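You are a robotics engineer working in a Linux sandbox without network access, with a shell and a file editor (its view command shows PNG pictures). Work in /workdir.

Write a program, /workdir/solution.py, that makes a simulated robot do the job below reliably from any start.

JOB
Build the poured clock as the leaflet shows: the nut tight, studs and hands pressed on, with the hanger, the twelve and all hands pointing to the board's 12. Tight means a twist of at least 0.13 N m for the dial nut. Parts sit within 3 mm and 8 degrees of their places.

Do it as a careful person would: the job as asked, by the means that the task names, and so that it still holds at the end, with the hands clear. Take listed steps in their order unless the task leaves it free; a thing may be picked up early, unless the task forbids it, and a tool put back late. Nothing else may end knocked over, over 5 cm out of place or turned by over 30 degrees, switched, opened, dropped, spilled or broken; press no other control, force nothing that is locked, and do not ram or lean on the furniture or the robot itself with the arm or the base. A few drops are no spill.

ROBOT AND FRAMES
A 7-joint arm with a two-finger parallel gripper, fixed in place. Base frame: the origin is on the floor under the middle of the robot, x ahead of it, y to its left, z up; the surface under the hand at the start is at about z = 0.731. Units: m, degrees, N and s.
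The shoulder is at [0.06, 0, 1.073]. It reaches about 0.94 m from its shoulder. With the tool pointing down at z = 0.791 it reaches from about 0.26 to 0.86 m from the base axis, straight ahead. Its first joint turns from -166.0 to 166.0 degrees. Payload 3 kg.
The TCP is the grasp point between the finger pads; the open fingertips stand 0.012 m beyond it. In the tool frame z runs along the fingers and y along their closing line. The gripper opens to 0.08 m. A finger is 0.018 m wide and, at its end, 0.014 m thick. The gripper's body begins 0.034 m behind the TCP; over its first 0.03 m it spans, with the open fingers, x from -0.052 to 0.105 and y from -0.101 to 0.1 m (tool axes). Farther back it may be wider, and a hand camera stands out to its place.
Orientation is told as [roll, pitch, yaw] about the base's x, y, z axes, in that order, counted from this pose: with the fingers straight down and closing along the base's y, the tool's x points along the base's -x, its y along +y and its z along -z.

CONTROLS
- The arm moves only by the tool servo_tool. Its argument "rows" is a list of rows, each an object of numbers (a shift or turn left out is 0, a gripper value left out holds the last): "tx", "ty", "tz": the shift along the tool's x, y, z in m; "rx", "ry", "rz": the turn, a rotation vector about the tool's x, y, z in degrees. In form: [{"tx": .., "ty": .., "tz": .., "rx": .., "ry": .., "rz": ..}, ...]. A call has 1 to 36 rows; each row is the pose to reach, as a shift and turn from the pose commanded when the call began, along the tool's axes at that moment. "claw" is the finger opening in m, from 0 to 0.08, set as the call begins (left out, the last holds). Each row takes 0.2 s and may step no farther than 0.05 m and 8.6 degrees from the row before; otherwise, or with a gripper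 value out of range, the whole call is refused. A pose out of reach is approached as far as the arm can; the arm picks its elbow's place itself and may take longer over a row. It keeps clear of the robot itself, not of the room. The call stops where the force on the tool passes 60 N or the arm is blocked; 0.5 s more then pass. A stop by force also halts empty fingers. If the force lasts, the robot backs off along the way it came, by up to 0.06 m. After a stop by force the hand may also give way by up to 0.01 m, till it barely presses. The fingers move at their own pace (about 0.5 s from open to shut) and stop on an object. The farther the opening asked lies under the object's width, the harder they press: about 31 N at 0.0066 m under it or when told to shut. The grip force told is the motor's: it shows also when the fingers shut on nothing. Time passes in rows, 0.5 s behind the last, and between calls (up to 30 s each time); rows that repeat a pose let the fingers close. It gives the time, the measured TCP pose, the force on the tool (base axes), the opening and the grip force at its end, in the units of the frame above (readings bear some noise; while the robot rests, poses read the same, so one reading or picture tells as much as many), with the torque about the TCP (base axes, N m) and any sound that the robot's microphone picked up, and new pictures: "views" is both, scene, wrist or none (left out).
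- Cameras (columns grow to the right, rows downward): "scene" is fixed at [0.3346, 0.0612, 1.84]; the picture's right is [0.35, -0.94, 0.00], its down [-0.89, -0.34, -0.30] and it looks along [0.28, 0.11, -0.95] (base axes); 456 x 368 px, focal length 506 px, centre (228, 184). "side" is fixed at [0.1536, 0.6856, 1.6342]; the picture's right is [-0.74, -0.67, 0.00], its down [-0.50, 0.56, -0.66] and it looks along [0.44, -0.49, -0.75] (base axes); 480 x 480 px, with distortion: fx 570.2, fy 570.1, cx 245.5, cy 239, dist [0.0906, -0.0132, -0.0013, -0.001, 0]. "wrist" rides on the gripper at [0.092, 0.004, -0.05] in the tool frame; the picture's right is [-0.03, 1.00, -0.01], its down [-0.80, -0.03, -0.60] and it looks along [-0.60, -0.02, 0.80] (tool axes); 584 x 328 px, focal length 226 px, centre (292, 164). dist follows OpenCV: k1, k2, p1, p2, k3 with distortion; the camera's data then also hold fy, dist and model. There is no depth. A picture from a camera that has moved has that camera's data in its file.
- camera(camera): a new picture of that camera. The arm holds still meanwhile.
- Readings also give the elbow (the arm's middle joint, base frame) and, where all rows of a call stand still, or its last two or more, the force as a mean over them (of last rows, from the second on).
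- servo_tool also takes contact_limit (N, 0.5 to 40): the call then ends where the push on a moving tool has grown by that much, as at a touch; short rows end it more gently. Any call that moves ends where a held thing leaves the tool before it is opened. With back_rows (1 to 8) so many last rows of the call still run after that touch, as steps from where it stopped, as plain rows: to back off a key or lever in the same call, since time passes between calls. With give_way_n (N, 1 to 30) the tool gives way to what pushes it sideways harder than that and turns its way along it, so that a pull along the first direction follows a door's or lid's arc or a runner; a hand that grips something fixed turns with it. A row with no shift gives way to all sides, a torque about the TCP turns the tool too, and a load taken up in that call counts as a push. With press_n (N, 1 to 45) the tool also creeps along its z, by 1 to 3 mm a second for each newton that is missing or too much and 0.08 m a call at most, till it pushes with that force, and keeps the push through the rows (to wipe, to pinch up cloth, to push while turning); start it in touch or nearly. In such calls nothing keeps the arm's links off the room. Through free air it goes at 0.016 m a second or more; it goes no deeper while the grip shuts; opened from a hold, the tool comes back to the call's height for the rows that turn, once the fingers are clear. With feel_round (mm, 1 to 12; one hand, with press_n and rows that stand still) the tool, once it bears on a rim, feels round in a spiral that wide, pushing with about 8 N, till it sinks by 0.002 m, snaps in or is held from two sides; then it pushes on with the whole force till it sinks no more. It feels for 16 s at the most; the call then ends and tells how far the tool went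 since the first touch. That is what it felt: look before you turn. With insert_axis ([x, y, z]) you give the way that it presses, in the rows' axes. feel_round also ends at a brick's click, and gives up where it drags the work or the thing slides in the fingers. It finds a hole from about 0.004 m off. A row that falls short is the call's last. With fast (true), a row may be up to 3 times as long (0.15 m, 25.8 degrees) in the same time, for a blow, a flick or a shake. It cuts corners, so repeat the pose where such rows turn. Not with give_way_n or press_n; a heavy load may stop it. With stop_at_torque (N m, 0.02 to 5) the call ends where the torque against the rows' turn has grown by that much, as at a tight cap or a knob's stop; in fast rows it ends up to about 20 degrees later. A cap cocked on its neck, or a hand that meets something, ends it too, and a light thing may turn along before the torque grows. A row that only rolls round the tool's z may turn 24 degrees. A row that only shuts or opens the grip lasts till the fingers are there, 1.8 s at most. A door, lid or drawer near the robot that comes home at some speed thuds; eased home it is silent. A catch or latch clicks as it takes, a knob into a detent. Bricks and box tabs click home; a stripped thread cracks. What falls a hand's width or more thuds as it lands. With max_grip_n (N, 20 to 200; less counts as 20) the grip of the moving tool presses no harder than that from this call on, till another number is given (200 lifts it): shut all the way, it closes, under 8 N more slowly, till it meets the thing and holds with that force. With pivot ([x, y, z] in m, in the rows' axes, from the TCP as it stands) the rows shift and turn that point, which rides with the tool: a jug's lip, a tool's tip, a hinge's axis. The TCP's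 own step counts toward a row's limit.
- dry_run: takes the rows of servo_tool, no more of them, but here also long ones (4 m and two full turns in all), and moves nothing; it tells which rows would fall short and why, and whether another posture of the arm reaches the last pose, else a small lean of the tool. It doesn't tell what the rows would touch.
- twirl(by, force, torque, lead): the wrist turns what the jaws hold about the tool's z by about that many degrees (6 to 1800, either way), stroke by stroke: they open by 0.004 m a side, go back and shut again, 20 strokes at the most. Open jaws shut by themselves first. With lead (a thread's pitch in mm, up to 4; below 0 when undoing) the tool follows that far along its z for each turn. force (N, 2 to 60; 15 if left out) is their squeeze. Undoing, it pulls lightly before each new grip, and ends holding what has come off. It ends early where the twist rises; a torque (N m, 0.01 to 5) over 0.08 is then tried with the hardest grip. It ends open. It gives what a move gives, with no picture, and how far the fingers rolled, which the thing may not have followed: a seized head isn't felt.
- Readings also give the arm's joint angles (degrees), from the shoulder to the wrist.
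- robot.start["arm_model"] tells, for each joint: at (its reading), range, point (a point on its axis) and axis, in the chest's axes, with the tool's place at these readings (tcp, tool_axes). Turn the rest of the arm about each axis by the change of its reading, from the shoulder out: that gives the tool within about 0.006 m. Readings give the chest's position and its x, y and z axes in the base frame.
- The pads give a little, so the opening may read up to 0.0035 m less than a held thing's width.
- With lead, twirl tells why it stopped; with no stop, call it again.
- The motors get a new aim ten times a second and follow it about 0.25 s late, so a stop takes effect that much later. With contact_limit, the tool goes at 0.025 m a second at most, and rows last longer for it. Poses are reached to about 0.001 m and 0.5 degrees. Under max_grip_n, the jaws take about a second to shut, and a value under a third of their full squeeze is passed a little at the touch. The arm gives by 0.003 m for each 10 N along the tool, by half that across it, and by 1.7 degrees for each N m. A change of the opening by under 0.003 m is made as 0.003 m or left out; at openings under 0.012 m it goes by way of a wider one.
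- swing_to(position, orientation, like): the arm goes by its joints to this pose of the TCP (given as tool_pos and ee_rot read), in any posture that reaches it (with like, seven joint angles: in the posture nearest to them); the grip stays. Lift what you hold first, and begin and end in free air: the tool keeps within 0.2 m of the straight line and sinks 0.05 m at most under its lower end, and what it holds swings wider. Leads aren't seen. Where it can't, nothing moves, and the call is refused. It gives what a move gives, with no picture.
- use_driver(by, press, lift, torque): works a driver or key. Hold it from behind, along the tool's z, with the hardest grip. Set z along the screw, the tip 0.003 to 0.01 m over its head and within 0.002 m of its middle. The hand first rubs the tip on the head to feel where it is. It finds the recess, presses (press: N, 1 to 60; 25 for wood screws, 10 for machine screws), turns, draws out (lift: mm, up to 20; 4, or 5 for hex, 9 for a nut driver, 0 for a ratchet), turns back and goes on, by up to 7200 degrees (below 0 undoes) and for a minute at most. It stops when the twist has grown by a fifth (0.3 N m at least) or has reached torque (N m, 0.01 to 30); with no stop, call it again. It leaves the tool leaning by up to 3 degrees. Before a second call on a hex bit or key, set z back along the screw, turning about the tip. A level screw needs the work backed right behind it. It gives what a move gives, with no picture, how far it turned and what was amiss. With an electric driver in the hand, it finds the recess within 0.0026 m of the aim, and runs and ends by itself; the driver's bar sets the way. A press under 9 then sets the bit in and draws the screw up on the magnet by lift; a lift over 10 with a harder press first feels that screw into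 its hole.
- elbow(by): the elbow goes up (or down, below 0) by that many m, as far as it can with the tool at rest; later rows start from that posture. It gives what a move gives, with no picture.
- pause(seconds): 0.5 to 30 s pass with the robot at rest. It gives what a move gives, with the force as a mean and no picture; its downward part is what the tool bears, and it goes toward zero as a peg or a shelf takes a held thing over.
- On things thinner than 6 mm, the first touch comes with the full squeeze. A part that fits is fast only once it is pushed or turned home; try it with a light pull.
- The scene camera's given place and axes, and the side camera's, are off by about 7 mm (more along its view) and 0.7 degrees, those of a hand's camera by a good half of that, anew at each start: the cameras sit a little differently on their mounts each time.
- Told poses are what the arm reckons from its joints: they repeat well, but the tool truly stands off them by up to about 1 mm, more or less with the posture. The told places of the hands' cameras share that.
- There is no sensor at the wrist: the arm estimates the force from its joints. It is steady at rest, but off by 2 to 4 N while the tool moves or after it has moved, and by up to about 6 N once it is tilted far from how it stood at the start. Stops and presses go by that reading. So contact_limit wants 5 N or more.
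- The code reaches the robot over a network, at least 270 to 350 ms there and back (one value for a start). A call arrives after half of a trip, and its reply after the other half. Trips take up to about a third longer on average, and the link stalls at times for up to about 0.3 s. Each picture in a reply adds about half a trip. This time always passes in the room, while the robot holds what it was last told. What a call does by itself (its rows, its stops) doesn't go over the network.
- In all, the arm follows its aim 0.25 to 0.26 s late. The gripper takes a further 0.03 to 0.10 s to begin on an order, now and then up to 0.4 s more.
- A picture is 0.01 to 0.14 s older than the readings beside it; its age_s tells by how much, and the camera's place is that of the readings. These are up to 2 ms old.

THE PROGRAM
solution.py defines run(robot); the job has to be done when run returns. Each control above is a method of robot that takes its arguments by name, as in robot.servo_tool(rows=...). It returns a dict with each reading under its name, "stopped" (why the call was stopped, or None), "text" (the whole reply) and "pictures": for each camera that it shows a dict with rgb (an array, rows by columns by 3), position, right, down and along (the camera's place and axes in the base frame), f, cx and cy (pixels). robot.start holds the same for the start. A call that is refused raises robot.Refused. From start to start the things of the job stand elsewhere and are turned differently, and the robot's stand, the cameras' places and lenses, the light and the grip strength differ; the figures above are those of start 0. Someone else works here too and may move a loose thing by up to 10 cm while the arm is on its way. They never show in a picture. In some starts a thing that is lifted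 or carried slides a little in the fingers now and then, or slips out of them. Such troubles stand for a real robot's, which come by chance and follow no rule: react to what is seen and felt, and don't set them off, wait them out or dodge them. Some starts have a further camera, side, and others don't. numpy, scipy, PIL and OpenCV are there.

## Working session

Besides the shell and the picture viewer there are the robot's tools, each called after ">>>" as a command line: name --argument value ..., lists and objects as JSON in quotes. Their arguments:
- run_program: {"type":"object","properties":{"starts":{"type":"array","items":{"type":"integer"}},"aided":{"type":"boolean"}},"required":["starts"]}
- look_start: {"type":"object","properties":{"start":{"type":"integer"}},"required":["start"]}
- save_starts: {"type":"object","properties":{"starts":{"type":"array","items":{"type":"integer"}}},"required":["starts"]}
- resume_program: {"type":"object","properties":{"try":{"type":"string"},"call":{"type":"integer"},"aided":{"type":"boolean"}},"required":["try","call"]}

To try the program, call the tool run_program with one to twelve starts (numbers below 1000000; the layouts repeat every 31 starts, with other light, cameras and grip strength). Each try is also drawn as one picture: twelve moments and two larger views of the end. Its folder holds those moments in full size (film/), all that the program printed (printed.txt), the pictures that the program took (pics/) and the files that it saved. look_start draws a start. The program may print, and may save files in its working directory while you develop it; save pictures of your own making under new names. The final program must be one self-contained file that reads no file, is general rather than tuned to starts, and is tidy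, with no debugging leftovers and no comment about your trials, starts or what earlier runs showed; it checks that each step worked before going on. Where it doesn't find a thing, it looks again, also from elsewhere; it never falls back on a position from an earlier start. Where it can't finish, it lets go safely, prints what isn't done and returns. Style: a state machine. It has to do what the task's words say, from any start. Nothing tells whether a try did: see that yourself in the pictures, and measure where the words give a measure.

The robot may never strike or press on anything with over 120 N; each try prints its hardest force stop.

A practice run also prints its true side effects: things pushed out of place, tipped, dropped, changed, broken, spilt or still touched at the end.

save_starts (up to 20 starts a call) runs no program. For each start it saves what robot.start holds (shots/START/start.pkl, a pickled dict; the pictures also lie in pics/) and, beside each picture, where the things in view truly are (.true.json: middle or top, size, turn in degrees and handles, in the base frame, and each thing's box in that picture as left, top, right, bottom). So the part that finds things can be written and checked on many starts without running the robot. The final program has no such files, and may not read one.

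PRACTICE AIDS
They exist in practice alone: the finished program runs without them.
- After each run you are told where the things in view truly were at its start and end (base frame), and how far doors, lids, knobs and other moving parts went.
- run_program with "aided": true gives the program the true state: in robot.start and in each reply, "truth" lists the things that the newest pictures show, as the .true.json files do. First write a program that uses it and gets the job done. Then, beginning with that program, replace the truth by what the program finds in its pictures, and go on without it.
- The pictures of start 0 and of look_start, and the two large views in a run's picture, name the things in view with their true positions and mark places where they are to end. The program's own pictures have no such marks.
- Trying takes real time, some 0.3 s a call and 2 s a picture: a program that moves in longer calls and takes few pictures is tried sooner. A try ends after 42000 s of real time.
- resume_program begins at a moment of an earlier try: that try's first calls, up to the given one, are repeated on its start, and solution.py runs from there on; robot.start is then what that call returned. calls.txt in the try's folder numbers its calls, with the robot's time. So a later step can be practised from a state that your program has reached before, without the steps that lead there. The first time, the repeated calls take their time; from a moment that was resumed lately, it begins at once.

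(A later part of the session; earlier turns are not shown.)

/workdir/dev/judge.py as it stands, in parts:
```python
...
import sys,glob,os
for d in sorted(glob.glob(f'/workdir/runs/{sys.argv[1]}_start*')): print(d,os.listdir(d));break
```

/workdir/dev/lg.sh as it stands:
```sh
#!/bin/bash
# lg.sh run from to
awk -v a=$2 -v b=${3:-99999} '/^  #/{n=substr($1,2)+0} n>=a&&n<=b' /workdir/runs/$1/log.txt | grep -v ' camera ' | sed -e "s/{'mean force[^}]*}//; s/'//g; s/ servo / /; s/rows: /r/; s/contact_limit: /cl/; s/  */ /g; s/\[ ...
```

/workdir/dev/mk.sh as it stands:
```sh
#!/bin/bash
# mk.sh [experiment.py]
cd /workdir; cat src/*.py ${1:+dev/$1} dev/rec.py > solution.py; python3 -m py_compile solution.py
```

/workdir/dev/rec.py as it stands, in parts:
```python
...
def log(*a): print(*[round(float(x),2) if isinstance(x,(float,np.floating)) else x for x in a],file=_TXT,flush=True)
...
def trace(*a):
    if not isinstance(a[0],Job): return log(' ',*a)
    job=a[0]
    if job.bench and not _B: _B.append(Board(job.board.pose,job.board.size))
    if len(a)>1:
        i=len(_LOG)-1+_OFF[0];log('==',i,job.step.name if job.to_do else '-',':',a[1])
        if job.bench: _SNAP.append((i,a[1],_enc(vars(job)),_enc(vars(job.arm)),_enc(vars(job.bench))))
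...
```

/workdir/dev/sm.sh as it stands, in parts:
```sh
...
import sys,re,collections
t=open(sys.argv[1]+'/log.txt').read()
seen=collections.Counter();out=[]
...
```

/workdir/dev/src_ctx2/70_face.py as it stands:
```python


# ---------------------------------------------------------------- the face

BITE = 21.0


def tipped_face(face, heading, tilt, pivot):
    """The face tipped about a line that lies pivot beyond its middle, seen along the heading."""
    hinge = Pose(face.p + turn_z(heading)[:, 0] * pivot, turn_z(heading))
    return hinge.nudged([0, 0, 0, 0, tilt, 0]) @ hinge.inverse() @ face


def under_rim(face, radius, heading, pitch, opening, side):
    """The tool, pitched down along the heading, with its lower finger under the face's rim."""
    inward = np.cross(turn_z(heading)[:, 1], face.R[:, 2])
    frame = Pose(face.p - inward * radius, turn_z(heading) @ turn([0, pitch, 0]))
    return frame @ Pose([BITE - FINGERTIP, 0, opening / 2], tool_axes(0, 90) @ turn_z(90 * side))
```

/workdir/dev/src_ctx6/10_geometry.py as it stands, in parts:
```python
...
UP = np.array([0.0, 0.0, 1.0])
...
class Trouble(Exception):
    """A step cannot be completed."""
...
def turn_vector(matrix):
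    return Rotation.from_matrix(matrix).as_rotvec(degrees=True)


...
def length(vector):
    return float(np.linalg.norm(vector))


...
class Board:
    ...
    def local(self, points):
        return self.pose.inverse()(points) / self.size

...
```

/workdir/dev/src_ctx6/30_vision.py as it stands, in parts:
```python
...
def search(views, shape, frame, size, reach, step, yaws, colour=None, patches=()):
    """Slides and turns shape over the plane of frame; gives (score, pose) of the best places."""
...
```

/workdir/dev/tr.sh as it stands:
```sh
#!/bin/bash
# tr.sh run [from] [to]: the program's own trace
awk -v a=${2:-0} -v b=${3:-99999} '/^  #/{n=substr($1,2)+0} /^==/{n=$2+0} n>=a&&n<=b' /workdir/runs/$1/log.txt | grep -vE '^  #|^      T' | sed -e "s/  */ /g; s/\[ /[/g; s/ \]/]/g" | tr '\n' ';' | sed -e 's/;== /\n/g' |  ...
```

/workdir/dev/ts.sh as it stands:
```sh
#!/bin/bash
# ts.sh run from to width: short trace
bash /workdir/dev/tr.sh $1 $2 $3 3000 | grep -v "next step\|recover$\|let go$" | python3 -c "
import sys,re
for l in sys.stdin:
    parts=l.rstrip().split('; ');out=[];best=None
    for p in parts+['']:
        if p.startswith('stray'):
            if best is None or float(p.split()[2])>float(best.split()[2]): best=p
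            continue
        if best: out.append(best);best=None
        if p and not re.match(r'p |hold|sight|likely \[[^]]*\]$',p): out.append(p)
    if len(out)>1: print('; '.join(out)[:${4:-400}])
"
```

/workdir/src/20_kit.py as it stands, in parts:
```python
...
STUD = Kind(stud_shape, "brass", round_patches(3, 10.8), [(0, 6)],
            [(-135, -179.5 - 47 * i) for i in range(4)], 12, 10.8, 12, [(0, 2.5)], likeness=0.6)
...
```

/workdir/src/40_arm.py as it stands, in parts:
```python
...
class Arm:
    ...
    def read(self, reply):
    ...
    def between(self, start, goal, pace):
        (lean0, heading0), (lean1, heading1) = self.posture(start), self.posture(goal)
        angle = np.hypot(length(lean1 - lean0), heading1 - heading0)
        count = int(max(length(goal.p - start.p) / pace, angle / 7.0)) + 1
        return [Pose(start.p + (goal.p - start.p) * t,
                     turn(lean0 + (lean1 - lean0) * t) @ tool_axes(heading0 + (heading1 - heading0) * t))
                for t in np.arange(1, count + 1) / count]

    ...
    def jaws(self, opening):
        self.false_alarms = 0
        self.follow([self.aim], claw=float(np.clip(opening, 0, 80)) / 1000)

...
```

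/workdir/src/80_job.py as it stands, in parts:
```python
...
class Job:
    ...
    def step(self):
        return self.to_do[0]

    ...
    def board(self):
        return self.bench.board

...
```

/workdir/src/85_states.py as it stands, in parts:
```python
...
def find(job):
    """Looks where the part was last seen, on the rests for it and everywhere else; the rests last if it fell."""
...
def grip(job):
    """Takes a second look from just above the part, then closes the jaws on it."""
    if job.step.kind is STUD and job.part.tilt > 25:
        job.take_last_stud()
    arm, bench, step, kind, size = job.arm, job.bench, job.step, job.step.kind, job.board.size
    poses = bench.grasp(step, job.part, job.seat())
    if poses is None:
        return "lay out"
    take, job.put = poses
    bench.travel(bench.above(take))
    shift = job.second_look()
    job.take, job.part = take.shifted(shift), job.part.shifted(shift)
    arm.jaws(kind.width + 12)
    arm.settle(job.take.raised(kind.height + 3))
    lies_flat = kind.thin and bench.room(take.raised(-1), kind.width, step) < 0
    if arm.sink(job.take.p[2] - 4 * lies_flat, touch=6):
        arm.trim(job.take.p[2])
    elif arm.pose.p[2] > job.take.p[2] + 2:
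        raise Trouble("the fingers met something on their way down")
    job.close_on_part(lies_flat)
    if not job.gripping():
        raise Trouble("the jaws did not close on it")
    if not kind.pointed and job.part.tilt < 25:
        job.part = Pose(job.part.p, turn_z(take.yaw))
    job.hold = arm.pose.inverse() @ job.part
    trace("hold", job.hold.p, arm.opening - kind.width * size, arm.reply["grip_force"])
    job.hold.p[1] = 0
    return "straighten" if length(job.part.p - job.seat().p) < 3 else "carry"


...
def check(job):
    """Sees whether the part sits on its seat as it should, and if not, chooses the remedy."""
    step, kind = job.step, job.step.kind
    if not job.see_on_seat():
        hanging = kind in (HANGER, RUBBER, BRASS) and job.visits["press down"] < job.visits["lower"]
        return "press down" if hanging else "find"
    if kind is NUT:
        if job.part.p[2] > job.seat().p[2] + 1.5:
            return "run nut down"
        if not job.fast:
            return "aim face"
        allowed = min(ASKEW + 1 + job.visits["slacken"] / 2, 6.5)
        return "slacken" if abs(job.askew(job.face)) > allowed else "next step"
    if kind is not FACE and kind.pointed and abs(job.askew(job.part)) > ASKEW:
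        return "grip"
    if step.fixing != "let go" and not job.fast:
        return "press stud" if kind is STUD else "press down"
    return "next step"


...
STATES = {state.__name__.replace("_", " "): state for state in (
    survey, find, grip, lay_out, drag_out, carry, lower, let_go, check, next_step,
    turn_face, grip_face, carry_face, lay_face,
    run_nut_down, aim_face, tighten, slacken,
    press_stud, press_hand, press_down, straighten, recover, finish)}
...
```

>>> resume_program --try "050_start52" --call 416 --aided true

```text
start 52: the program ran to its end; ended at 940 s after 53 calls; force stops 0; side effects: none; picture: runs/054_start52/film.png
truly, at the start (base frame, m): clock hanger middle [0.783, 0.104, 0.768], turned -79.0 degrees; rubber washer middle [0.678, 0.083, 0.766], turned -79.0 degrees; poured clock face middle [0.81, -0.322, 0.806], turned -73.0 degrees; brass washer middle [0.666, 0.141, 0.766], turned 117.0 degrees; dial nut middle [0.606, 0.071, 0.764], turned 101.0 degrees; hour stud middle [0.632, -0.262, 0.764], turned 36.0 degrees; hour stud middle [0.64, -0.307, 0.764], turned 87.0 degrees; hour stud middle [0.649, -0.352, 0.764], turned 109.0 degrees; hour stud middle [0.658, -0.397, 0.764], turned 139.0 degrees; hour hand middle [0.573, 0.183, 0.766], turned 77.0 degrees; minute hand middle [0.712, 0.209, 0.766], turned -79.0 degrees; second hand middle [0.634, 0.263, 0.767], turned -79.0 degrees; clock movement middle [0.727, -0.066, 0.824], turned -79.0 degrees
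truly, at the end (base frame, m): clock hanger middle [0.746, -0.063, 0.807], turned -84.0 degrees; rubber washer middle [0.727, -0.065, 0.816], turned -94.0 degrees; poured clock face middle [0.728, -0.065, 0.82], turned -78.0 degrees; brass washer middle [0.728, -0.065, 0.824], turned 112.0 degrees; dial nut middle [0.727, -0.065, 0.828], turned 93.0 degrees; hour stud middle [0.795, -0.05, 0.826], turned 37.0 degrees; hour stud middle [0.742, -0.132, 0.826], turned 86.0 degrees; hour stud middle [0.66, -0.079, 0.826], turned 108.0 degrees; hour stud middle [0.713, 0.003, 0.826], turned 140.0 degrees; hour hand middle [0.741, -0.063, 0.836], turned -80.0 degrees; minute hand middle [0.712, 0.209, 0.766], turned -79.0 degrees; second hand middle [0.634, 0.263, 0.767], turned -79.0 degrees; clock movement middle [0.727, -0.065, 0.824], turned -79.0 degrees; clock work board middle [0.708, -0.069, 0.775], turned -79.0 degrees; clock leaflet middle [0.966, -0.007, 0.866], turned -80.0 degrees
```

```bash
cd /workdir/dev && for r in 052_start55 053_start61 054_start52; do bash ts.sh $r 0 900 1500 | sed 's/likely [^;]*;//g' | cut -c1-200 | head -14; done
```

```text
== 31 hanger : check; check 0.9 0.89 [0.4 -0.5 -0.2] -4.37
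36 hanger : grip; grasp 14 0.4 0 0 -4 0; before grip 0.84 [-0.1 0.1 0.]
51 hanger : check; check 0.89 0.91 [0.2 -0. -0.2] -1.82
== 128 brass washer : find; stray 1.15 0.96 [31.6 183.9 0.4] 0.0 0.0
134 brass washer : grip; grasp 0 0.4 0 0 30 0; before grip 0.81 [0.2 -0.1 -0.1]
149 brass washer : carry; in hand 0.69 -1.17 0.0; in hand again 0.69 [-1.2 0.3 0.] [0. 0. 0.]
155 brass washer : lower; lowered [0.1 -0.1 0.4] 0.52 [0.4 -1. 1.4]
158 brass washer : check; check 0.93 0.81 [0.4 -0.2 0.] 0.0
== 416 hour hand : find; stray 0.56 0.31 [-80.3 235.9 3.6] -32.42 92.67;  stray 1.06 0.92 [-37.6 199.6 0.2] 147.67 0.37
429 hour hand : drag out; dragging 30 0 160.0
435 hour hand : find; stray 0.84 0.9 [-43.3 222. 0.2] 140.75 0.21
440 hour hand : grip; grasp 0 1.5 0 0 -39 -180; before grip 0.93 [0.3 0.2 -0.2]
450 hour hand : carry; in hand 0.89 -0.36 -0.1
457 hour hand : lower; lowered [0. -0.5 0.2] 0.23 [-0.2 -0.6 4.1] snap
461 hour hand : check; check 0.93 0.83 [-0.3 -0.2 0.2] -0.78
```

```bash
cd /workdir/dev && cat > x9.py <<'E'

# artificial drops, failed steps skipped
_carry=STATES['carry'];_rng=[]
def xcarry(job):
    if not _rng: _rng.append(np.random.default_rng(int(job.board.pose.p[0]*10)))
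    rng=_rng[0];arm=job.arm;k=job.step.kind
    if job.visits['carry']>1 or rng.random()>(.45 if k is STUD else .8 if k.point else .3): return _carry(job)
    follow,n=arm.follow,[0]
    def cut(poses,**o):
        n[0]+=1
        if n[0]<2: return follow(poses,**o)
        del arm.follow
        fine=[]
        for p in poses: fine+=arm.between(fine[-1] if fine else arm.aim,p,9)
        ok=[i for i,p in enumerate(fine) if not (0 if job.face is None else 80)<length(job.board.local(p.p)[:2])<112]
        i=ok[int(rng.random()*len(ok))];follow(fine[:i+1][::-3][::-1] if length(turn_vector(poses[0].R.T@poses[-1].R))<10 else fine[:i+1])
        arm.jaws(job.step.kind.width+3);arm.jaws(0)
        raise Trouble('dropped on purpose')
    arm.follow=cut
    try: return _carry(job)
    finally: vars(arm).pop('follow',None)
STATES['carry']=xcarry
_recover=STATES['recover']
def xrecover(job):
    s=_recover(job)
    if job.visits['recover']>2:
        trace('TROUBLE GIVEN UP');return 'next step' if job.step.kind is STUD or job.step.kind.point else None
    return s
STATES['recover']=xrecover
_print=print
def print(*a,**k):
    if k: _print(*a,**k)
E
bash mk.sh x9.py; cat > drops.py <<'E'
# drops.py NNN: what became of each drop
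import sys,glob,re
for d in sorted(glob.glob(f'/workdir/runs/{sys.argv[1]}_start*')):
    try:t=open(d+'/log.txt').read()
    except: continue
    print('---',d.split('/')[-1]);on=False
    for blk in t.split('\n== ')[1:]:
        n,rest=blk.split('\n')[0].split(' ',1);name,state=rest.split(' : ')
        tr=re.search(r'TROUBLE (.*)',blk)
        if tr and not on: on=True;out=[n,name,tr[1][:25] if 'purpose' not in tr[1] else ''];continue
        if not on: continue
        if state=='find':
            s=re.findall(r'  (?:stray|examine) (\S+) (\S+) \[([^]]*)\] (\S+) ?(\S*)',blk);k=10 if 'hand' in name else 6 if 'stud' in name else 2 if name=='hanger' else 1
            if s: b=max(s[-k:],key=lambda x:float(x[1]));out.append(f'{n}:find({b[0]},{b[1]} @'+','.join('%.0f'%float(x) for x in b[2].split())+' t%s)'%b[4].split('.')[0])
        elif state in('lay out','drag out','carry','press down','straighten'): out.append(state)
        if tr: out.append('!!'+tr[1][:50])
        if state in('next step','finish') or 'GIVEN' in blk: print(' '.join(out).replace('lay out drag out','drag'));on=False
E
```

```text
(no output)
```

>>> run_program --starts '[69,70,71,72,73,74]' --aided true

```text
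start 69: the program ran to its end; ended at 3386 s after 893 calls; force stops 0; side effects: none; picture: runs/055_start69/film.png
truly, at the start (base frame, m): clock hanger middle [0.75, 0.094, 0.766], turned -82.0 degrees; rubber washer middle [0.65, 0.079, 0.764], turned -82.0 degrees; poured clock face middle [0.752, -0.316, 0.802], turned 85.0 degrees; brass washer middle [0.642, 0.135, 0.764], turned -96.0 degrees; dial nut middle [0.582, 0.069, 0.762], turned 89.0 degrees; hour stud middle [0.589, -0.249, 0.762], turned 18.0 degrees; hour stud middle [0.595, -0.293, 0.762], turned 162.0 degrees; hour stud middle [0.601, -0.336, 0.762], turned -83.0 degrees; hour stud middle [0.607, -0.379, 0.762], turned 108.0 degrees; hour hand middle [0.559, 0.181, 0.764], turned -78.0 degrees; minute hand middle [0.688, 0.197, 0.764], turned -82.0 degrees; second hand middle [0.616, 0.253, 0.765], turned -82.0 degrees; clock movement middle [0.689, -0.066, 0.819], turned -82.0 degrees; clock work board middle [0.671, -0.068, 0.773], turned -82.0 degrees
truly, at the end (base frame, m): poured clock face middle [0.689, -0.066, 0.816], turned -80.0 degrees; brass washer middle [0.689, -0.066, 0.819], turned -100.0 degrees; dial nut middle [0.689, -0.066, 0.823], turned -157.0 degrees; hour stud middle [0.754, -0.054, 0.821], turned 19.0 degrees; hour stud middle [0.701, -0.131, 0.821], turned 161.0 degrees; hour stud middle [0.677, -0.001, 0.821], turned 137.0 degrees; hour stud middle [0.624, -0.078, 0.821], turned 109.0 degrees; hour hand middle [0.702, -0.064, 0.831], turned -83.0 degrees; minute hand middle [0.715, -0.062, 0.838], turned -82.0 degrees; second hand middle [0.717, -0.062, 0.845], turned -82.0 degrees; clock work board middle [0.671, -0.068, 0.773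], turned -82.0 degrees; clock leaflet middle [0.93, -0.023, 0.866], turned -82.0 degrees

start 70: the program ran to its end; ended at 1918 s after 853 calls; force stops 0; side effects: none; picture: runs/055_start70/film.png
truly, at the start (base frame, m): clock hanger middle [0.696, 0.453, 0.764], turned -49.0 degrees; rubber washer middle [0.618, 0.384, 0.763], turned -49.0 degrees; poured clock face middle [0.924, 0.104, 0.801], turned -50.0 degrees; brass washer middle [0.579, 0.428, 0.762], turned -28.0 degrees; dial nut middle [0.564, 0.336, 0.761], turned 141.0 degrees; hour stud middle [0.748, 0.069, 0.76], turned -98.0 degrees; hour stud middle [0.778, 0.036, 0.76], turned -83.0 degrees; hour stud middle [0.807, 0.002, 0.76], turned 117.0 degrees; hour stud middle [0.837, -0.032, 0.76], turned -126.0 degrees; hour hand middle [0.483, 0.412, 0.762], turned -60.0 degrees; minute hand middle [0.583, 0.503, 0.762], turned 121.0 degrees; second hand middle [0.491, 0.514, 0.764], turned -49.0 degrees
truly, at the end (base frame, m): poured clock face middle [0.734, 0.28, 0.815], turned -45.0 degrees; dial nut middle [0.733, 0.28, 0.823], turned 129.0 degrees; hour stud middle [0.782, 0.328, 0.821], turned -101.0 degrees; hour stud middle [0.782, 0.232, 0.821], turned -84.0 degrees; hour stud middle [0.686, 0.232, 0.821], turned 102.0 degrees; hour stud middle [0.686, 0.327, 0.821], turned 168.0 degrees; hour hand middle [0.701, 0.095, 0.749], turned 22.0 degrees; minute hand middle [0.753, 0.297, 0.837], turned -49.0 degrees; second hand middle [0.537, 0.474, 0.761], turned -49.0 degrees; clock work board middle [0.719, 0.267, 0.772], turned -49.0 degrees; clock leaflet middle [0.913, 0.441, 0.864], turned -49.0 degrees

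start 71: the program ran to its end; ended at 1443 s after 649 calls; force stops 0; side effects: none; picture: runs/055_start71/film.png
truly, at the start (base frame, m): clock hanger middle [0.791, -0.013, 0.773], turned -86.0 degrees; rubber washer middle [0.686, -0.02, 0.771], turned -86.0 degrees; poured clock face middle [0.762, -0.429, 0.81], turned -103.0 degrees; brass washer middle [0.682, 0.037, 0.771], turned -92.0 degrees; dial nut middle [0.616, -0.025, 0.769], turned 105.0 degrees; hour stud middle [0.597, -0.353, 0.769], turned 18.0 degrees; hour stud middle [0.6, -0.398, 0.769], turned 179.0 degrees; hour stud middle [0.602, -0.443, 0.769], turned 19.0 degrees; hour stud middle [0.605, -0.488, 0.769], turned 42.0 degrees; hour hand middle [0.596, 0.093, 0.771], turned 111.0 degrees; minute hand middle [0.735, 0.098, 0.771], turned -86.0 degrees; second hand middle [0.665, 0.161, 0.773], turned -86.0 degrees; clock movement middle [0.715, -0.172, 0.828], turned -86.0 degrees; clock work board middle [0.696, -0.173, 0.781], turned -86.0 degrees
truly, at the end (base frame, m): poured clock face middle [0.715, -0.172, 0.825], turned -87.0 degrees; brass washer middle [0.715, -0.172, 0.828], turned -95.0 degrees; dial nut middle [0.715, -0.172, 0.832], turned -86.0 degrees; hour stud middle [0.783, -0.169, 0.83], turned 19.0 degrees; hour stud middle [0.718, -0.24, 0.83], turned 180.0 degrees; hour stud middle [0.646, -0.176, 0.83], turned 20.0 degrees; hour stud middle [0.711, -0.104, 0.83], turned 29.0 degrees; hour hand middle [0.728, -0.171, 0.84], turned -86.0 degrees; minute hand middle [0.742, -0.17, 0.847], turned -86.0 degrees; second hand middle [0.744, -0.17, 0.855], turned -86.0 degrees; clock work board middle [0.696, -0.173, 0.781], turned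 -86.0 degrees; clock leaflet middle [0.955, -0.157, 0.872], turned -86.0 degrees

start 72: the program ran to its end; ended at 516 s after 251 calls; force stops 0; side effects: none; picture: runs/055_start72/film.png
truly, at the start (base frame, m): clock hanger middle [0.692, 0.551, 0.757], turned -51.0 degrees; rubber washer middle [0.612, 0.486, 0.755], turned -51.0 degrees; poured clock face middle [0.905, 0.202, 0.794], turned 135.0 degrees; brass washer middle [0.578, 0.53, 0.755], turned -54.0 degrees; dial nut middle [0.557, 0.441, 0.753], turned 119.0 degrees; hour stud middle [0.73, 0.168, 0.753], turned 52.0 degrees; hour stud middle [0.758, 0.134, 0.753], turned -145.0 degrees; hour stud middle [0.786, 0.099, 0.753], turned -128.0 degrees; hour stud middle [0.814, 0.065, 0.753], turned 66.0 degrees; hour hand middle [0.48, 0.522, 0.755], turned -22.0 degrees; minute hand middle [0.583, 0.608, 0.755], turned -51.0 degrees; second hand middle [0.492, 0.619, 0.756], turned -51.0 degrees
truly, at the end (base frame, m): clock hanger middle [0.737, 0.392, 0.795], turned -52.0 degrees; rubber washer middle [0.722, 0.381, 0.804], turned -66.0 degrees; poured clock face middle [0.944, 0.157, 0.781], turned -5.0 degrees; brass washer middle [0.578, 0.53, 0.755], turned -54.0 degrees; dial nut middle [0.557, 0.441, 0.753], turned 119.0 degrees; hour stud middle [0.73, 0.168, 0.753], turned 52.0 degrees; hour stud middle [0.758, 0.134, 0.753], turned -145.0 degrees; hour stud middle [0.786, 0.099, 0.753], turned -128.0 degrees; hour stud middle [0.814, 0.065, 0.753], turned 66.0 degrees; hour hand middle [0.48, 0.522, 0.755], turned -22.0 degrees; minute hand middle [0.583, 0.608, 0.755], turned -51.0 degrees; second hand middle [0.492, 0.619, 0.756], turned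 -51.0 degrees

start 73: the program ran to its end; ended at 1917 s after 735 calls; force stops 0; side effects: none; picture: runs/055_start73/film.png
truly, at the start (base frame, m): clock hanger middle [0.15, 0.771, 0.76], turned -3.0 degrees; rubber washer middle [0.144, 0.664, 0.758], turned -3.0 degrees; poured clock face middle [0.568, 0.683, 0.798], turned 166.0 degrees; brass washer middle [0.085, 0.668, 0.758], turned 161.0 degrees; dial nut middle [0.14, 0.592, 0.756], turned -178.0 degrees; hour stud middle [0.471, 0.531, 0.756], turned -83.0 degrees; hour stud middle [0.517, 0.528, 0.756], turned -123.0 degrees; hour stud middle [0.563, 0.526, 0.756], turned 26.0 degrees; hour stud middle [0.609, 0.523, 0.756], turned 88.0 degrees; hour hand middle [0.022, 0.589, 0.758], turned -10.0 degrees; minute hand middle [0.026, 0.724, 0.758], turned -176.0 degrees; second hand middle [-0.043, 0.666, 0.76], turned -3.0 degrees; clock movement middle [0.302, 0.674, 0.817], turned -3.0 degrees; clock work board middle [0.301, 0.655, 0.768], turned -3.0 degrees
truly, at the end (base frame, m): poured clock face middle [0.305, 0.673, 0.813], turned -3.0 degrees; dial nut middle [0.305, 0.673, 0.821], turned 131.0 degrees; hour stud middle [0.309, 0.743, 0.819], turned -82.0 degrees; hour stud middle [0.375, 0.669, 0.819], turned -123.0 degrees; hour stud middle [0.301, 0.604, 0.819], turned 26.0 degrees; hour stud middle [0.235, 0.677, 0.819], turned 93.0 degrees; hour hand middle [0.305, 0.687, 0.829], turned -3.0 degrees; minute hand middle [0.174, 0.528, 0.744], turned -80.0 degrees; second hand middle [0.306, 0.703, 0.844], turned -3.0 degrees; clock work board middle [0.303, 0.654, 0.768], turned -3.0 degrees; clock leaflet middle [0.337, 0.929, 0.858], turned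 -3.0 degrees

start 74: the program ran to its end; ended at 1068 s after 526 calls; force stops 0; side effects: none; picture: runs/055_start74/film.png
truly, at the start (base frame, m): clock hanger middle [0.466, 0.729, 0.762], turned -46.0 degrees; rubber washer middle [0.389, 0.655, 0.761], turned -46.0 degrees; poured clock face middle [0.718, 0.385, 0.801], turned -55.0 degrees; brass washer middle [0.348, 0.697, 0.76], turned -44.0 degrees; dial nut middle [0.335, 0.603, 0.759], turned 126.0 degrees; hour stud middle [0.538, 0.336, 0.758], turned 3.0 degrees; hour stud middle [0.57, 0.302, 0.758], turned 131.0 degrees; hour stud middle [0.602, 0.269, 0.758], turned -111.0 degrees; hour stud middle [0.633, 0.236, 0.758], turned 46.0 degrees; hour hand middle [0.241, 0.684, 0.76], turned 120.0 degrees; minute hand middle [0.351, 0.78, 0.76], turned -27.0 degrees; second hand middle [0.252, 0.783, 0.762], turned -46.0 degrees
truly, at the end (base frame, m): poured clock face middle [0.511, 0.555, 0.815], turned -44.0 degrees; brass washer middle [0.512, 0.555, 0.819], turned -47.0 degrees; dial nut middle [0.511, 0.555, 0.823], turned 94.0 degrees; hour stud middle [0.56, 0.605, 0.821], turned 3.0 degrees; hour stud middle [0.561, 0.506, 0.821], turned 132.0 degrees; hour stud middle [0.463, 0.505, 0.821], turned -110.0 degrees; hour stud middle [0.461, 0.604, 0.821], turned 47.0 degrees; hour hand middle [0.521, 0.565, 0.831], turned -46.0 degrees; minute hand middle [0.531, 0.575, 0.838], turned -45.0 degrees; second hand middle [0.533, 0.576, 0.846], turned -46.0 degrees; clock work board middle [0.497, 0.541, 0.77], turned -46.0 degrees; clock leaflet middle [0.705, 0.72, 0.861], turned -46.0 degrees
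```

```bash
cd /workdir/dev; python3 drops.py 055
```

```text
--- 055_start69
286 stud at 6  295:find(0.7,0.71 @-134,-274,12 t90) lay out 312:find(0.72,0.9 @-169,-131,1 t90) lay out 327:find(0.72,0.92 @-168,-131,0 t90) carry
415 stud at 3  424:find(1.07,0.97 @-135,-227,12 t) carry
471 hour hand  480:find(0.93,0.9 @-93,225,0 t0) carry
530 minute hand  539:find(0.68,0.67 @149,16,22 t65) drag !!drag out it cannot be reached where it lies 675:find(0.68,0.74 @149,14,22 t63) drag !!drag out it cannot be reached where it lies !!GIVEN UP
827 second hand  836:find(0.99,0.99 @-34,202,0 t0) lay out 861:find(1.03,0.93 @-167,-132,-0 t0) carry
--- 055_start70
397 stud at 12  406:find(1.1,0.93 @72,2,73 t0) carry
468 stud at 6  477:find(1.14,0.98 @-107,-149,0 t0) carry
578 stud at 9  587:find(0.8,0.95 @-53,-119,1 t90) lay out 612:find(0.8,0.91 @-166,-132,1 t90) lay out 628:find(0.77,0.76 @-167,-133,1 t90) carry
679 hour hand  689:find(0.83,0.98 @-62,143,0 t0) lay out !!lay out a move was stopped in row 6: the held thin 719:find(0.72,0.69 @132,19,86 t79) lay out !!lay out the jaws did not close on it !!GIVEN UP
763 minute hand  774:find(0.94,0.95 @15,63,77 t0) carry
--- 055_start71
45 rubber washer  54:find(1.14,0.77 @-20,160,16 t0) carry
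377 stud at 9  386:find(1.11,0.97 @-87,-181,1 t0) carry
447 hour hand  456:find(0.96,0.86 @-81,252,0 t0) drag 475:find(0.8,0.91 @-52,262,0 t0) carry
528 minute hand  537:find(0.93,0.92 @9,262,-0 t0) lay out 554:find(1.08,0.95 @-168,-133,0 t0) carry
599 second hand  608:find(0.91,0.99 @-40,237,0 t1) carry
--- 055_start72
49 rubber washer  58:find(1.12,0.9 @-20,160,16 t0) carry
121 face find it is nowhere to be  165:find(0.2,0.25 @22,-294,56 t) !!find it is nowhere to be seen 208:find(0.21,0.24 @21,-292,56 t) !!find it is nowhere to be seen !!GIVEN UP
--- 055_start73
296 stud at 12  305:find(1.12,0.95 @22,-42,76 t0) carry
441 stud at 9  450:find(1.08,0.97 @-135,-320,12 t) carry
495 hour hand  504:find(0.98,0.95 @-123,282,14 t0) carry
554 minute hand  564:find(0.87,0.84 @34,118,2 t176) lay out 588:find(0.89,0.85 @-168,-132,2 t169) lay out !!lay out a move was stopped in row 3: the held thin 607:find(0.91,0.68 @158,-61,3 t75) drag !!drag out it cannot be reached where it lies !!GIVEN UP
692 second hand  701:find(1.05,0.81 @-60,350,13 t2) carry
--- 055_start74
127 dial nut  136:find(1.12,0.96 @-101,132,0 t0) carry
391 hour hand  401:find(1.08,0.98 @-47,142,0 t0) carry
458 minute hand  467:find(1.04,0.94 @15,270,14 t2) carry
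```

```bash
cd /workdir/dev && bash ts.sh 055_start72 88 122 200 | cut -c1-200 | head -8; bash lg.sh 055_start72 92 122 140 | grep -v '^==\|examine\|likely' | sed 's/poured //; s/ z \[.*//'
```

```text
94 face : find; examine 1.05 0.94 [29. -275.1 55.6] 147.22
103 face : find; examine 1.02 0.98 [29.1 -285.9 55.5] 109.3
112 face : find; examine 0.96 0.94 [30.3 -298.4 55.4] 68.65
 #92 180s {r5, cl9} [15.9 -266.2 77.1] [0. 34.1 -185.8] F [0.7, 0.2, 6.1] o 79.9 0.1 
 #93 184s {r18, cl20} [26.2 -253.1 77.2] [0. 34.4 109.3] F [1.8, -2.0, 7.1] o 79.9 0.1 
 T face [29. -275. 58.6] yaw 147 tilt 0
 #94 186s {r1} [24.8 -253.3 110.3] [0. 33.9 109.3] F [0.8, -0.8, 2.2] o 79.9 0.1 
 #95 191s {r21, claw: 0.06} [-61.4 -214.3 174.9] [-2.4 -2. -17.1] F [0.9, 0.5, 1.6] o 59.8 0.1 
 #96 193s {r4, claw: 0.06} [-70.1 -209.9 178.8] [-0.1 -0.1 -29.9] F [1.3, -0.5, 0.3] o 59.8 0.1 
 #98 200s {r21, claw: 0.08} [-17.1 -249.4 157.3] [-20.7 5.8 98.1] F [0.9, -0.8, 0.7] o 79.9 0.2 
 #99 203s {r13, claw: 0.08} [12.7 -273.5 114.1] [-0.2 33.9 -186.1] F [0.7, 0.0, 0.4] o 79.9 0.1 
 #100 204s {r1} [13.1 -273.3 85.5] [-0.2 34. -186.1] F [1.4, 0.3, 0.3] o 79.9 0.0 
 #101 206s {r5, cl9} [13.8 -273.5 77.3] [0. 34.2 -186.1] F [-0.9, 0.5, 7.7] o 79.9 0.1 
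 T face [29. -275. 58.6] yaw 148 tilt 0
 #102 210s {r18, cl20} [23.7 -260.5 77.1] [0. 34.4 109. ] F [-0.1, -2.5, 7.3] o 79.9 0.1 
 T face [28.6 -285.5 58.6] yaw 109 tilt 0
 #103 212s {r1} [23.5 -260.5 110.3] [0. 34. 109.] F [-0.4, -0.3, 0.2] o 79.9 0.1 
 #104 218s {r21, claw: 0.06} [-63.8 -221.3 175.4] [-2.6 -1.7 -16.8] F [0.0, 1.0, 1.3] o 59.8 0.0 
 #105 219s {r4, claw: 0.06} [-72.8 -217.4 177.7] [-0.1 0. -30. ] F [1.5, 1.2, 0.5] o 59.8 0.1 
 #107 227s {r21, claw: 0.08} [-18.4 -259.8 156.9] [-20.8 5.4 97.7] F [0.6, -0.6, 1.1] o 79.9 0.1 
 #108 231s {r13, claw: 0.08} [13.7 -284.2 113.7] [-0.2 33.9 -186.9] F [0.9, 0.0, 1.0] o 79.9 0.0 
 #109 232s {r1} [13.4 -283.4 86.1] [-0.2 33.9 -186.8] F [0.2, 1.0, 0.7] o 79.9 0.0 
 #110 234s {r5, cl9} [13.5 -283.9 77.3] [0. 34. -186.8] F [0.1, 1.2, 8.0] o 79.9 0.0 
 T face [28.6 -285.5 58.6] yaw 110 tilt 0
 #111 238s {r17, cl20} [23.2 -271.9 77.2] [0. 34.4 113.2] F [1.4, -1.0, 7.2] o 79.9 0.1 
 T face [30.6 -298.1 58.6] yaw 69 tilt 0
 #112 239s {r1} [22.5 -271. 111.2] [-0.1 34.2 113.2] F [1.1, -0.6, 2.3] o 79.9 0.1 
 #113 245s {r21, claw: 0.06} [-58.6 -233.6 174.4] [-3.7 -2.6 -10.4] F [0.9, -0.2, 1.2] o 59.8 0.0 
 #114 247s {r5, claw: 0.06} [-71.9 -227. 178.6] [-0.3 -0.1 -29.9] F [0.4, -0.4, 2.3] o 59.8 0.0 
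 #116 254s {r21, claw: 0.08} [-11.7 -271.1 156.5] [-20.2 11.6 94.6] F [-0.4, -0.2, 0.4] o 79.9 0.0 
 #117 257s {r11, claw: 0.08} [15.5 -292.1 113.9] [0.1 33.9 -203.5] F [1.2, 0.6, 1.0] o 79.9 0.0 
 #118 258s {r1} [15.5 -292.3 85.3] [0.1 33.9 -203.6] F [-0.2, 0.4, 1.7] o 79.9 0.0 
 #119 260s {r5, cl9} [16.4 -291.9 77.1] [0. 34.1 -203.6] F [-1.1, -0.4, 9.1] o 79.9 0.0 
 #120 263s {r11, cl20} [23.8 -285.4 77.2] [0. 34.3 117.6] F [1.3, -2.8, 7.4] o 79.9 0.0 
 T face [29.9 -305.7 58.6] yaw 37 tilt 0
 #121 264s {r1} [22.6 -284.1 109.7] [-0.1 34. 117.5] F [0.6, -0.3, 1.4] o 79.9 0.0 
 T face [30.1 -307.2 56.5] yaw 43 tilt 35
 #122 269s {r21, claw: 0.06} [-58.3 -245.6 173.9] [-3.6 -2.7 -9.9] F [0.9, 0.2, -0.3] o 59.8 0.1 
 T face [33.3 -331.7 44.8] yaw 46 tilt 28
```

```bash
cd /workdir/dev && cat > turns.py <<'E'
import glob,re,sys,numpy as np
for d in sorted(glob.glob('/workdir/runs/0*_start*')):
    r=d.split('/')[-1]
    if r[:3] not in sys.argv[1:]: continue
    try:t=open(d+'/log.txt').read()
    except: continue
    out=[];n=0;worst=0
    for blk in ('\n'+t).split('\n== ')[1:]:
        h=blk.split('\n')[0]
        if h.endswith(' face : find'):
            m=re.search(r'examine \S+ \S+ \[([^]]*)\] (\S+)',blk);p=[float(x) for x in m[1].split()];out.append('(%.0f,%.0f,%.0f°)'%(p[0]-31,p[1]+270,float(m[2])));worst=max(worst,np.hypot(p[0]-31,p[1]+270))
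        if h.endswith('turn face'):
            m=re.search(r"'rows': (\d+), 'contact_limit': 20} \[[^]]*\] \[([^]]*)\] F \[([^]]*)\]",blk)
            if m: out.append('l%.0f r%s F%.0f'%(float(m[2].split()[1]),m[1],float(m[3].split(',')[2])));n+=1
    if worst>5.5: print(r[4:].replace('start',''),' '.join(out))
    else: print(r[4:].replace('start',''),n,'strokes',[o.split()[0] for o in out if o[0]=='l'],'ok %.0f'%worst,end=' | ')
E
python3 turns.py 029 047 050 055 | tr -d "'"
```

```text
11 (-6,0,170°) l28 r19 F4 (-6,-2,102°) l28 r18 F4 (-5,-2,38°) (19,-51,-9°) (82,-121,38°) (83,-120,38°) (83,-121,38°)
13 1 strokes [l28] ok 3 | 14 (-0,-6,-174°) l20 r20 F5 (-0,-7,113°) l20 r20 F6 (0,-8,41°) l20 r4 F7 (1,-9,32°)
16 3 strokes [l20, l20, l20] ok 5 | 17 (4,1,-3°) l40 r10 F8 (8,3,31°)
19 (-5,0,13°) l20 r6 F3 (-6,-0,30°)
20 1 strokes [l20] ok 4 | 21 (3,-4,6°) l-12 r8 F5 (3,-6,30°)
22 (-5,-3,158°) l0 r21 F7 (-2,-5,62°) l-0 r10 F8 (-3,-5,32°)
23 0 strokes [] ok 4 | 24 (-6,-2,2°) l20 r9 F4 (-6,-2,27°)
8 (-3,-5,-1°) l29 r9 F7 (-2,-5,28°)
31 1 strokes [l-12] ok 4 | 34 (3,-4,175°) l-12 r17 F5 (4,-5,115°) l20 r20 F7 (6,-6,40°) l-12 r4 F4 (5,-6,30°)
36 1 strokes [l-12] ok 5 | 40 1 strokes [l-12] ok 2 | 42 (-6,0,170°) l28 r19 F4 (-5,-1,100°) l28 r19 F6 (-7,-2,30°)
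44 1 strokes [l28] ok 3 | 46 (-1,4,154°) l40 r15 F7 (-1,0,100°) l40 r15 F6 (-1,-5,46°) l34 r5 F5 (-1,-8,31°)
48 (4,-0,-3°) l40 r10 F5 (7,1,30°)
49 2 strokes [l-0, l-0] ok 3 | 50 1 strokes [l20] ok 5 | 51 1 strokes [l20] ok 3 | 53 (-6,-3,158°) l-0 r21 F6 (-6,-3,58°) l-0 r8 F4 (-6,-4,30°)
52 (2,-5,5°) l-13 r8 F5 (2,-5,26°)
55 (-6,-3,2°) l20 r9 F4 (-9,-2,22°)
56 (4,2,-25°) l-12 r15 F6 (5,3,30°)
58 (4,-2,164°) l34 r18 F5 (4,-5,102°) l34 r18 F3 (4,-10,40°) l28 r4 F5 (4,-11,31°)
59 3 strokes [l28, l28, l28] ok 5 | 60 (-7,-0,175°) l28 r19 F5 (-6,-11,131°) l28 r18 F5 (-4,-22,89°) l28 r16 F6 (-3,-32,45°) l28 r5 F7 (-2,-34,33°)
61 1 strokes [l20] ok 2 | 63 (-4,6,-178°) l-0 r21 F6 (-4,5,83°) l-0 r15 F3 (-5,5,30°)
65 3 strokes [l-12, l-12, l-12] ok 5 | 66 (-7,-2,-36°) l34 r15 F6 (-3,-1,22°)
67 (4,2,8°) l-12 r7 F8 (6,1,27°)
69 2 strokes [l-0, l-0] ok 5 | 70 (-3,-5,-1°) l28 r9 F7 (-4,-6,30°)
71 1 strokes [l-12] ok 2 | 72 (0,2,-174°) l34 r18 F7 (-2,-5,147°) l34 r18 F7 (-2,-16,109°) l34 r17 F7 (-1,-28,69°) l34 r11 F7 (-6,-26,106°) (-6,-22,102°) (-6,-22,102°)
73 (-6,0,170°) l28 r19 F8 (-5,-2,102°) l28 r18 F6 (-3,-5,39°) l28 r4 F6 (-3,-6,30°)
74 1 strokes [l-0] ok 2 | 
```

```bash
cd /workdir; wc -l src/*; cat src/70_face.py
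```

```text
  149 src/10_geometry.py
  209 src/20_kit.py
  190 src/30_vision.py
  181 src/40_arm.py
   54 src/45_room.py
   80 src/50_calibrate.py
  251 src/60_bench.py
   86 src/70_face.py
   29 src/75_nut.py
  185 src/80_job.py
  390 src/85_states.py
 1804 total


# ---------------------------------------------------------------- the face

BITE, SHUT_BITE, FACE_TILT = 21.0, 25.0, 18.0  # the face slides deeper in as the jaws shut
FACE_DRAG = 3.0  # the nut drags the face clockwise, so it is set this much ahead


def under_rim(face, radius, heading, pitch, opening, bite=BITE):
    """The tool, pitched down along the heading, with its lower finger under the face's rim."""
    inward = np.cross(turn_z(heading)[:, 1], face.R[:, 2])
    frame = Pose(face.p - inward * radius, turn_z(heading) @ turn([0, pitch, 0]))
    return frame @ Pose([bite - FINGERTIP, 0, opening / 2], tool_axes(0, 90) @ turn_z(-90))


def taking_poses(board, face, heading):
    """The open jaws' way onto the rim of the face as it lies on its stand."""
    at_rim = under_rim(face.raised(-1), FACE_RADIUS * board.size, heading, 26, 80)
    before = at_rim.shifted(-at_rim.R[:, 2] * 30)
    return [before.raised(15), before, at_rim]


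def laying_poses(board, heading):
    """The face leaning on the far posts, and the tool as it holds it, has let it down and has left it."""
    seat = board.place(0, 0, POST_TOP, FACE_DRAG)
    radius, along = FACE_RADIUS * board.size, turn_z(heading)[:, 0]
    far_posts = max(along @ (board.at(*post, POST_TOP) - seat.p) for post in POSTS) + 6 * board.size
    leaning = Pose(seat.p + UP * (1 + far_posts * np.tan(np.radians(FACE_TILT))),
                   turn(turn_z(heading)[:, 1] * FACE_TILT) @ seat.R)
    down = under_rim(seat.raised(-1), radius, heading, 27, 80)
    return leaning, [under_rim(leaning, radius, heading, FACE_TILT, FACE_THICKNESS * board.size, SHUT_BITE),
                     down, down.shifted(-along * 35)]


def face_headings(bench, step, face):
    """The pairs of headings for taking and for laying the face that leave the hand room, best first."""
    board = bench.board

    def free(poses):
        return all(bench.arm.overreach(pose) < -8 and bench.room(pose, 80, step) >= 0 for pose in poses)

    takes = [heading for heading in board.pose.yaw - 51 + np.array(sorted(range(-40, 111, 2), key=abs))
             if free(taking_poses(board, face, heading))]
    lays = [heading for heading in board.pose.yaw - 78 + np.array(sorted(range(-10, 19, 2), key=abs))
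            if free(laying_poses(board, heading)[1])]
    if not takes or not lays:
        raise Trouble("there is no room to take it by its rim")
    return [(take, lay) for take in takes[:5] if abs(take - takes[0]) < 10 for lay in lays[:5]]


def twisting_stroke(bench, face, angle):
    """Poses of the open fingertips on the face's top that turn it about its middle, by up to angle."""
    top, outward, best = face(UP * FACE_THICKNESS * bench.board.size), bearing(face.p - bench.arm.shoulder), []
    for offset, lean in ((0, 0), (0, 12), (0, -20), (8, -28), (15, -34), (22, -40)):

        def tool(heading):
            axes = tool_axes(outward + heading, lean)
            return Pose(top + turn_z(outward + heading)[:, 0] * offset
                        - axes @ [8.5 * np.sign(lean), 0, FINGERTIP], axes)

        spans = [[]]
        for heading in range(-110, 205, 5):
            if bench.allows(tool(heading).raised(2), 80):
                spans[-1].append(heading)
            else:
                spans.append([])
        span = max(spans, key=len)
        if len(span) > 1:
            sweep = min(abs(angle), span[-1] - span[0], 100)
            middle = np.clip(20, span[0] + sweep / 2, span[-1] - sweep / 2)
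            stroke = [tool(middle + np.sign(angle) * sweep * t) for t in np.linspace(-0.5, 0.5, int(sweep / 4) + 2)]
            best = max(best, stroke, key=len)
            if sweep >= min(abs(angle), 55):
                break
    if not best:
        raise Trouble("there is no room to turn it")
    return best


def twist_face(bench, face, angle):
    arm, stroke = bench.arm, twisting_stroke(bench, face, angle)
    bench.travel(stroke[0].raised(35), claw=0.08)
    arm.go(stroke[0].raised(8))
    arm.move(stroke[0].raised(-4), pace=3, contact_limit=9)
    arm.follow([pose.raised(-3.5) for pose in stroke], contact_limit=20)
    arm.go(arm.aim.raised(35))
```

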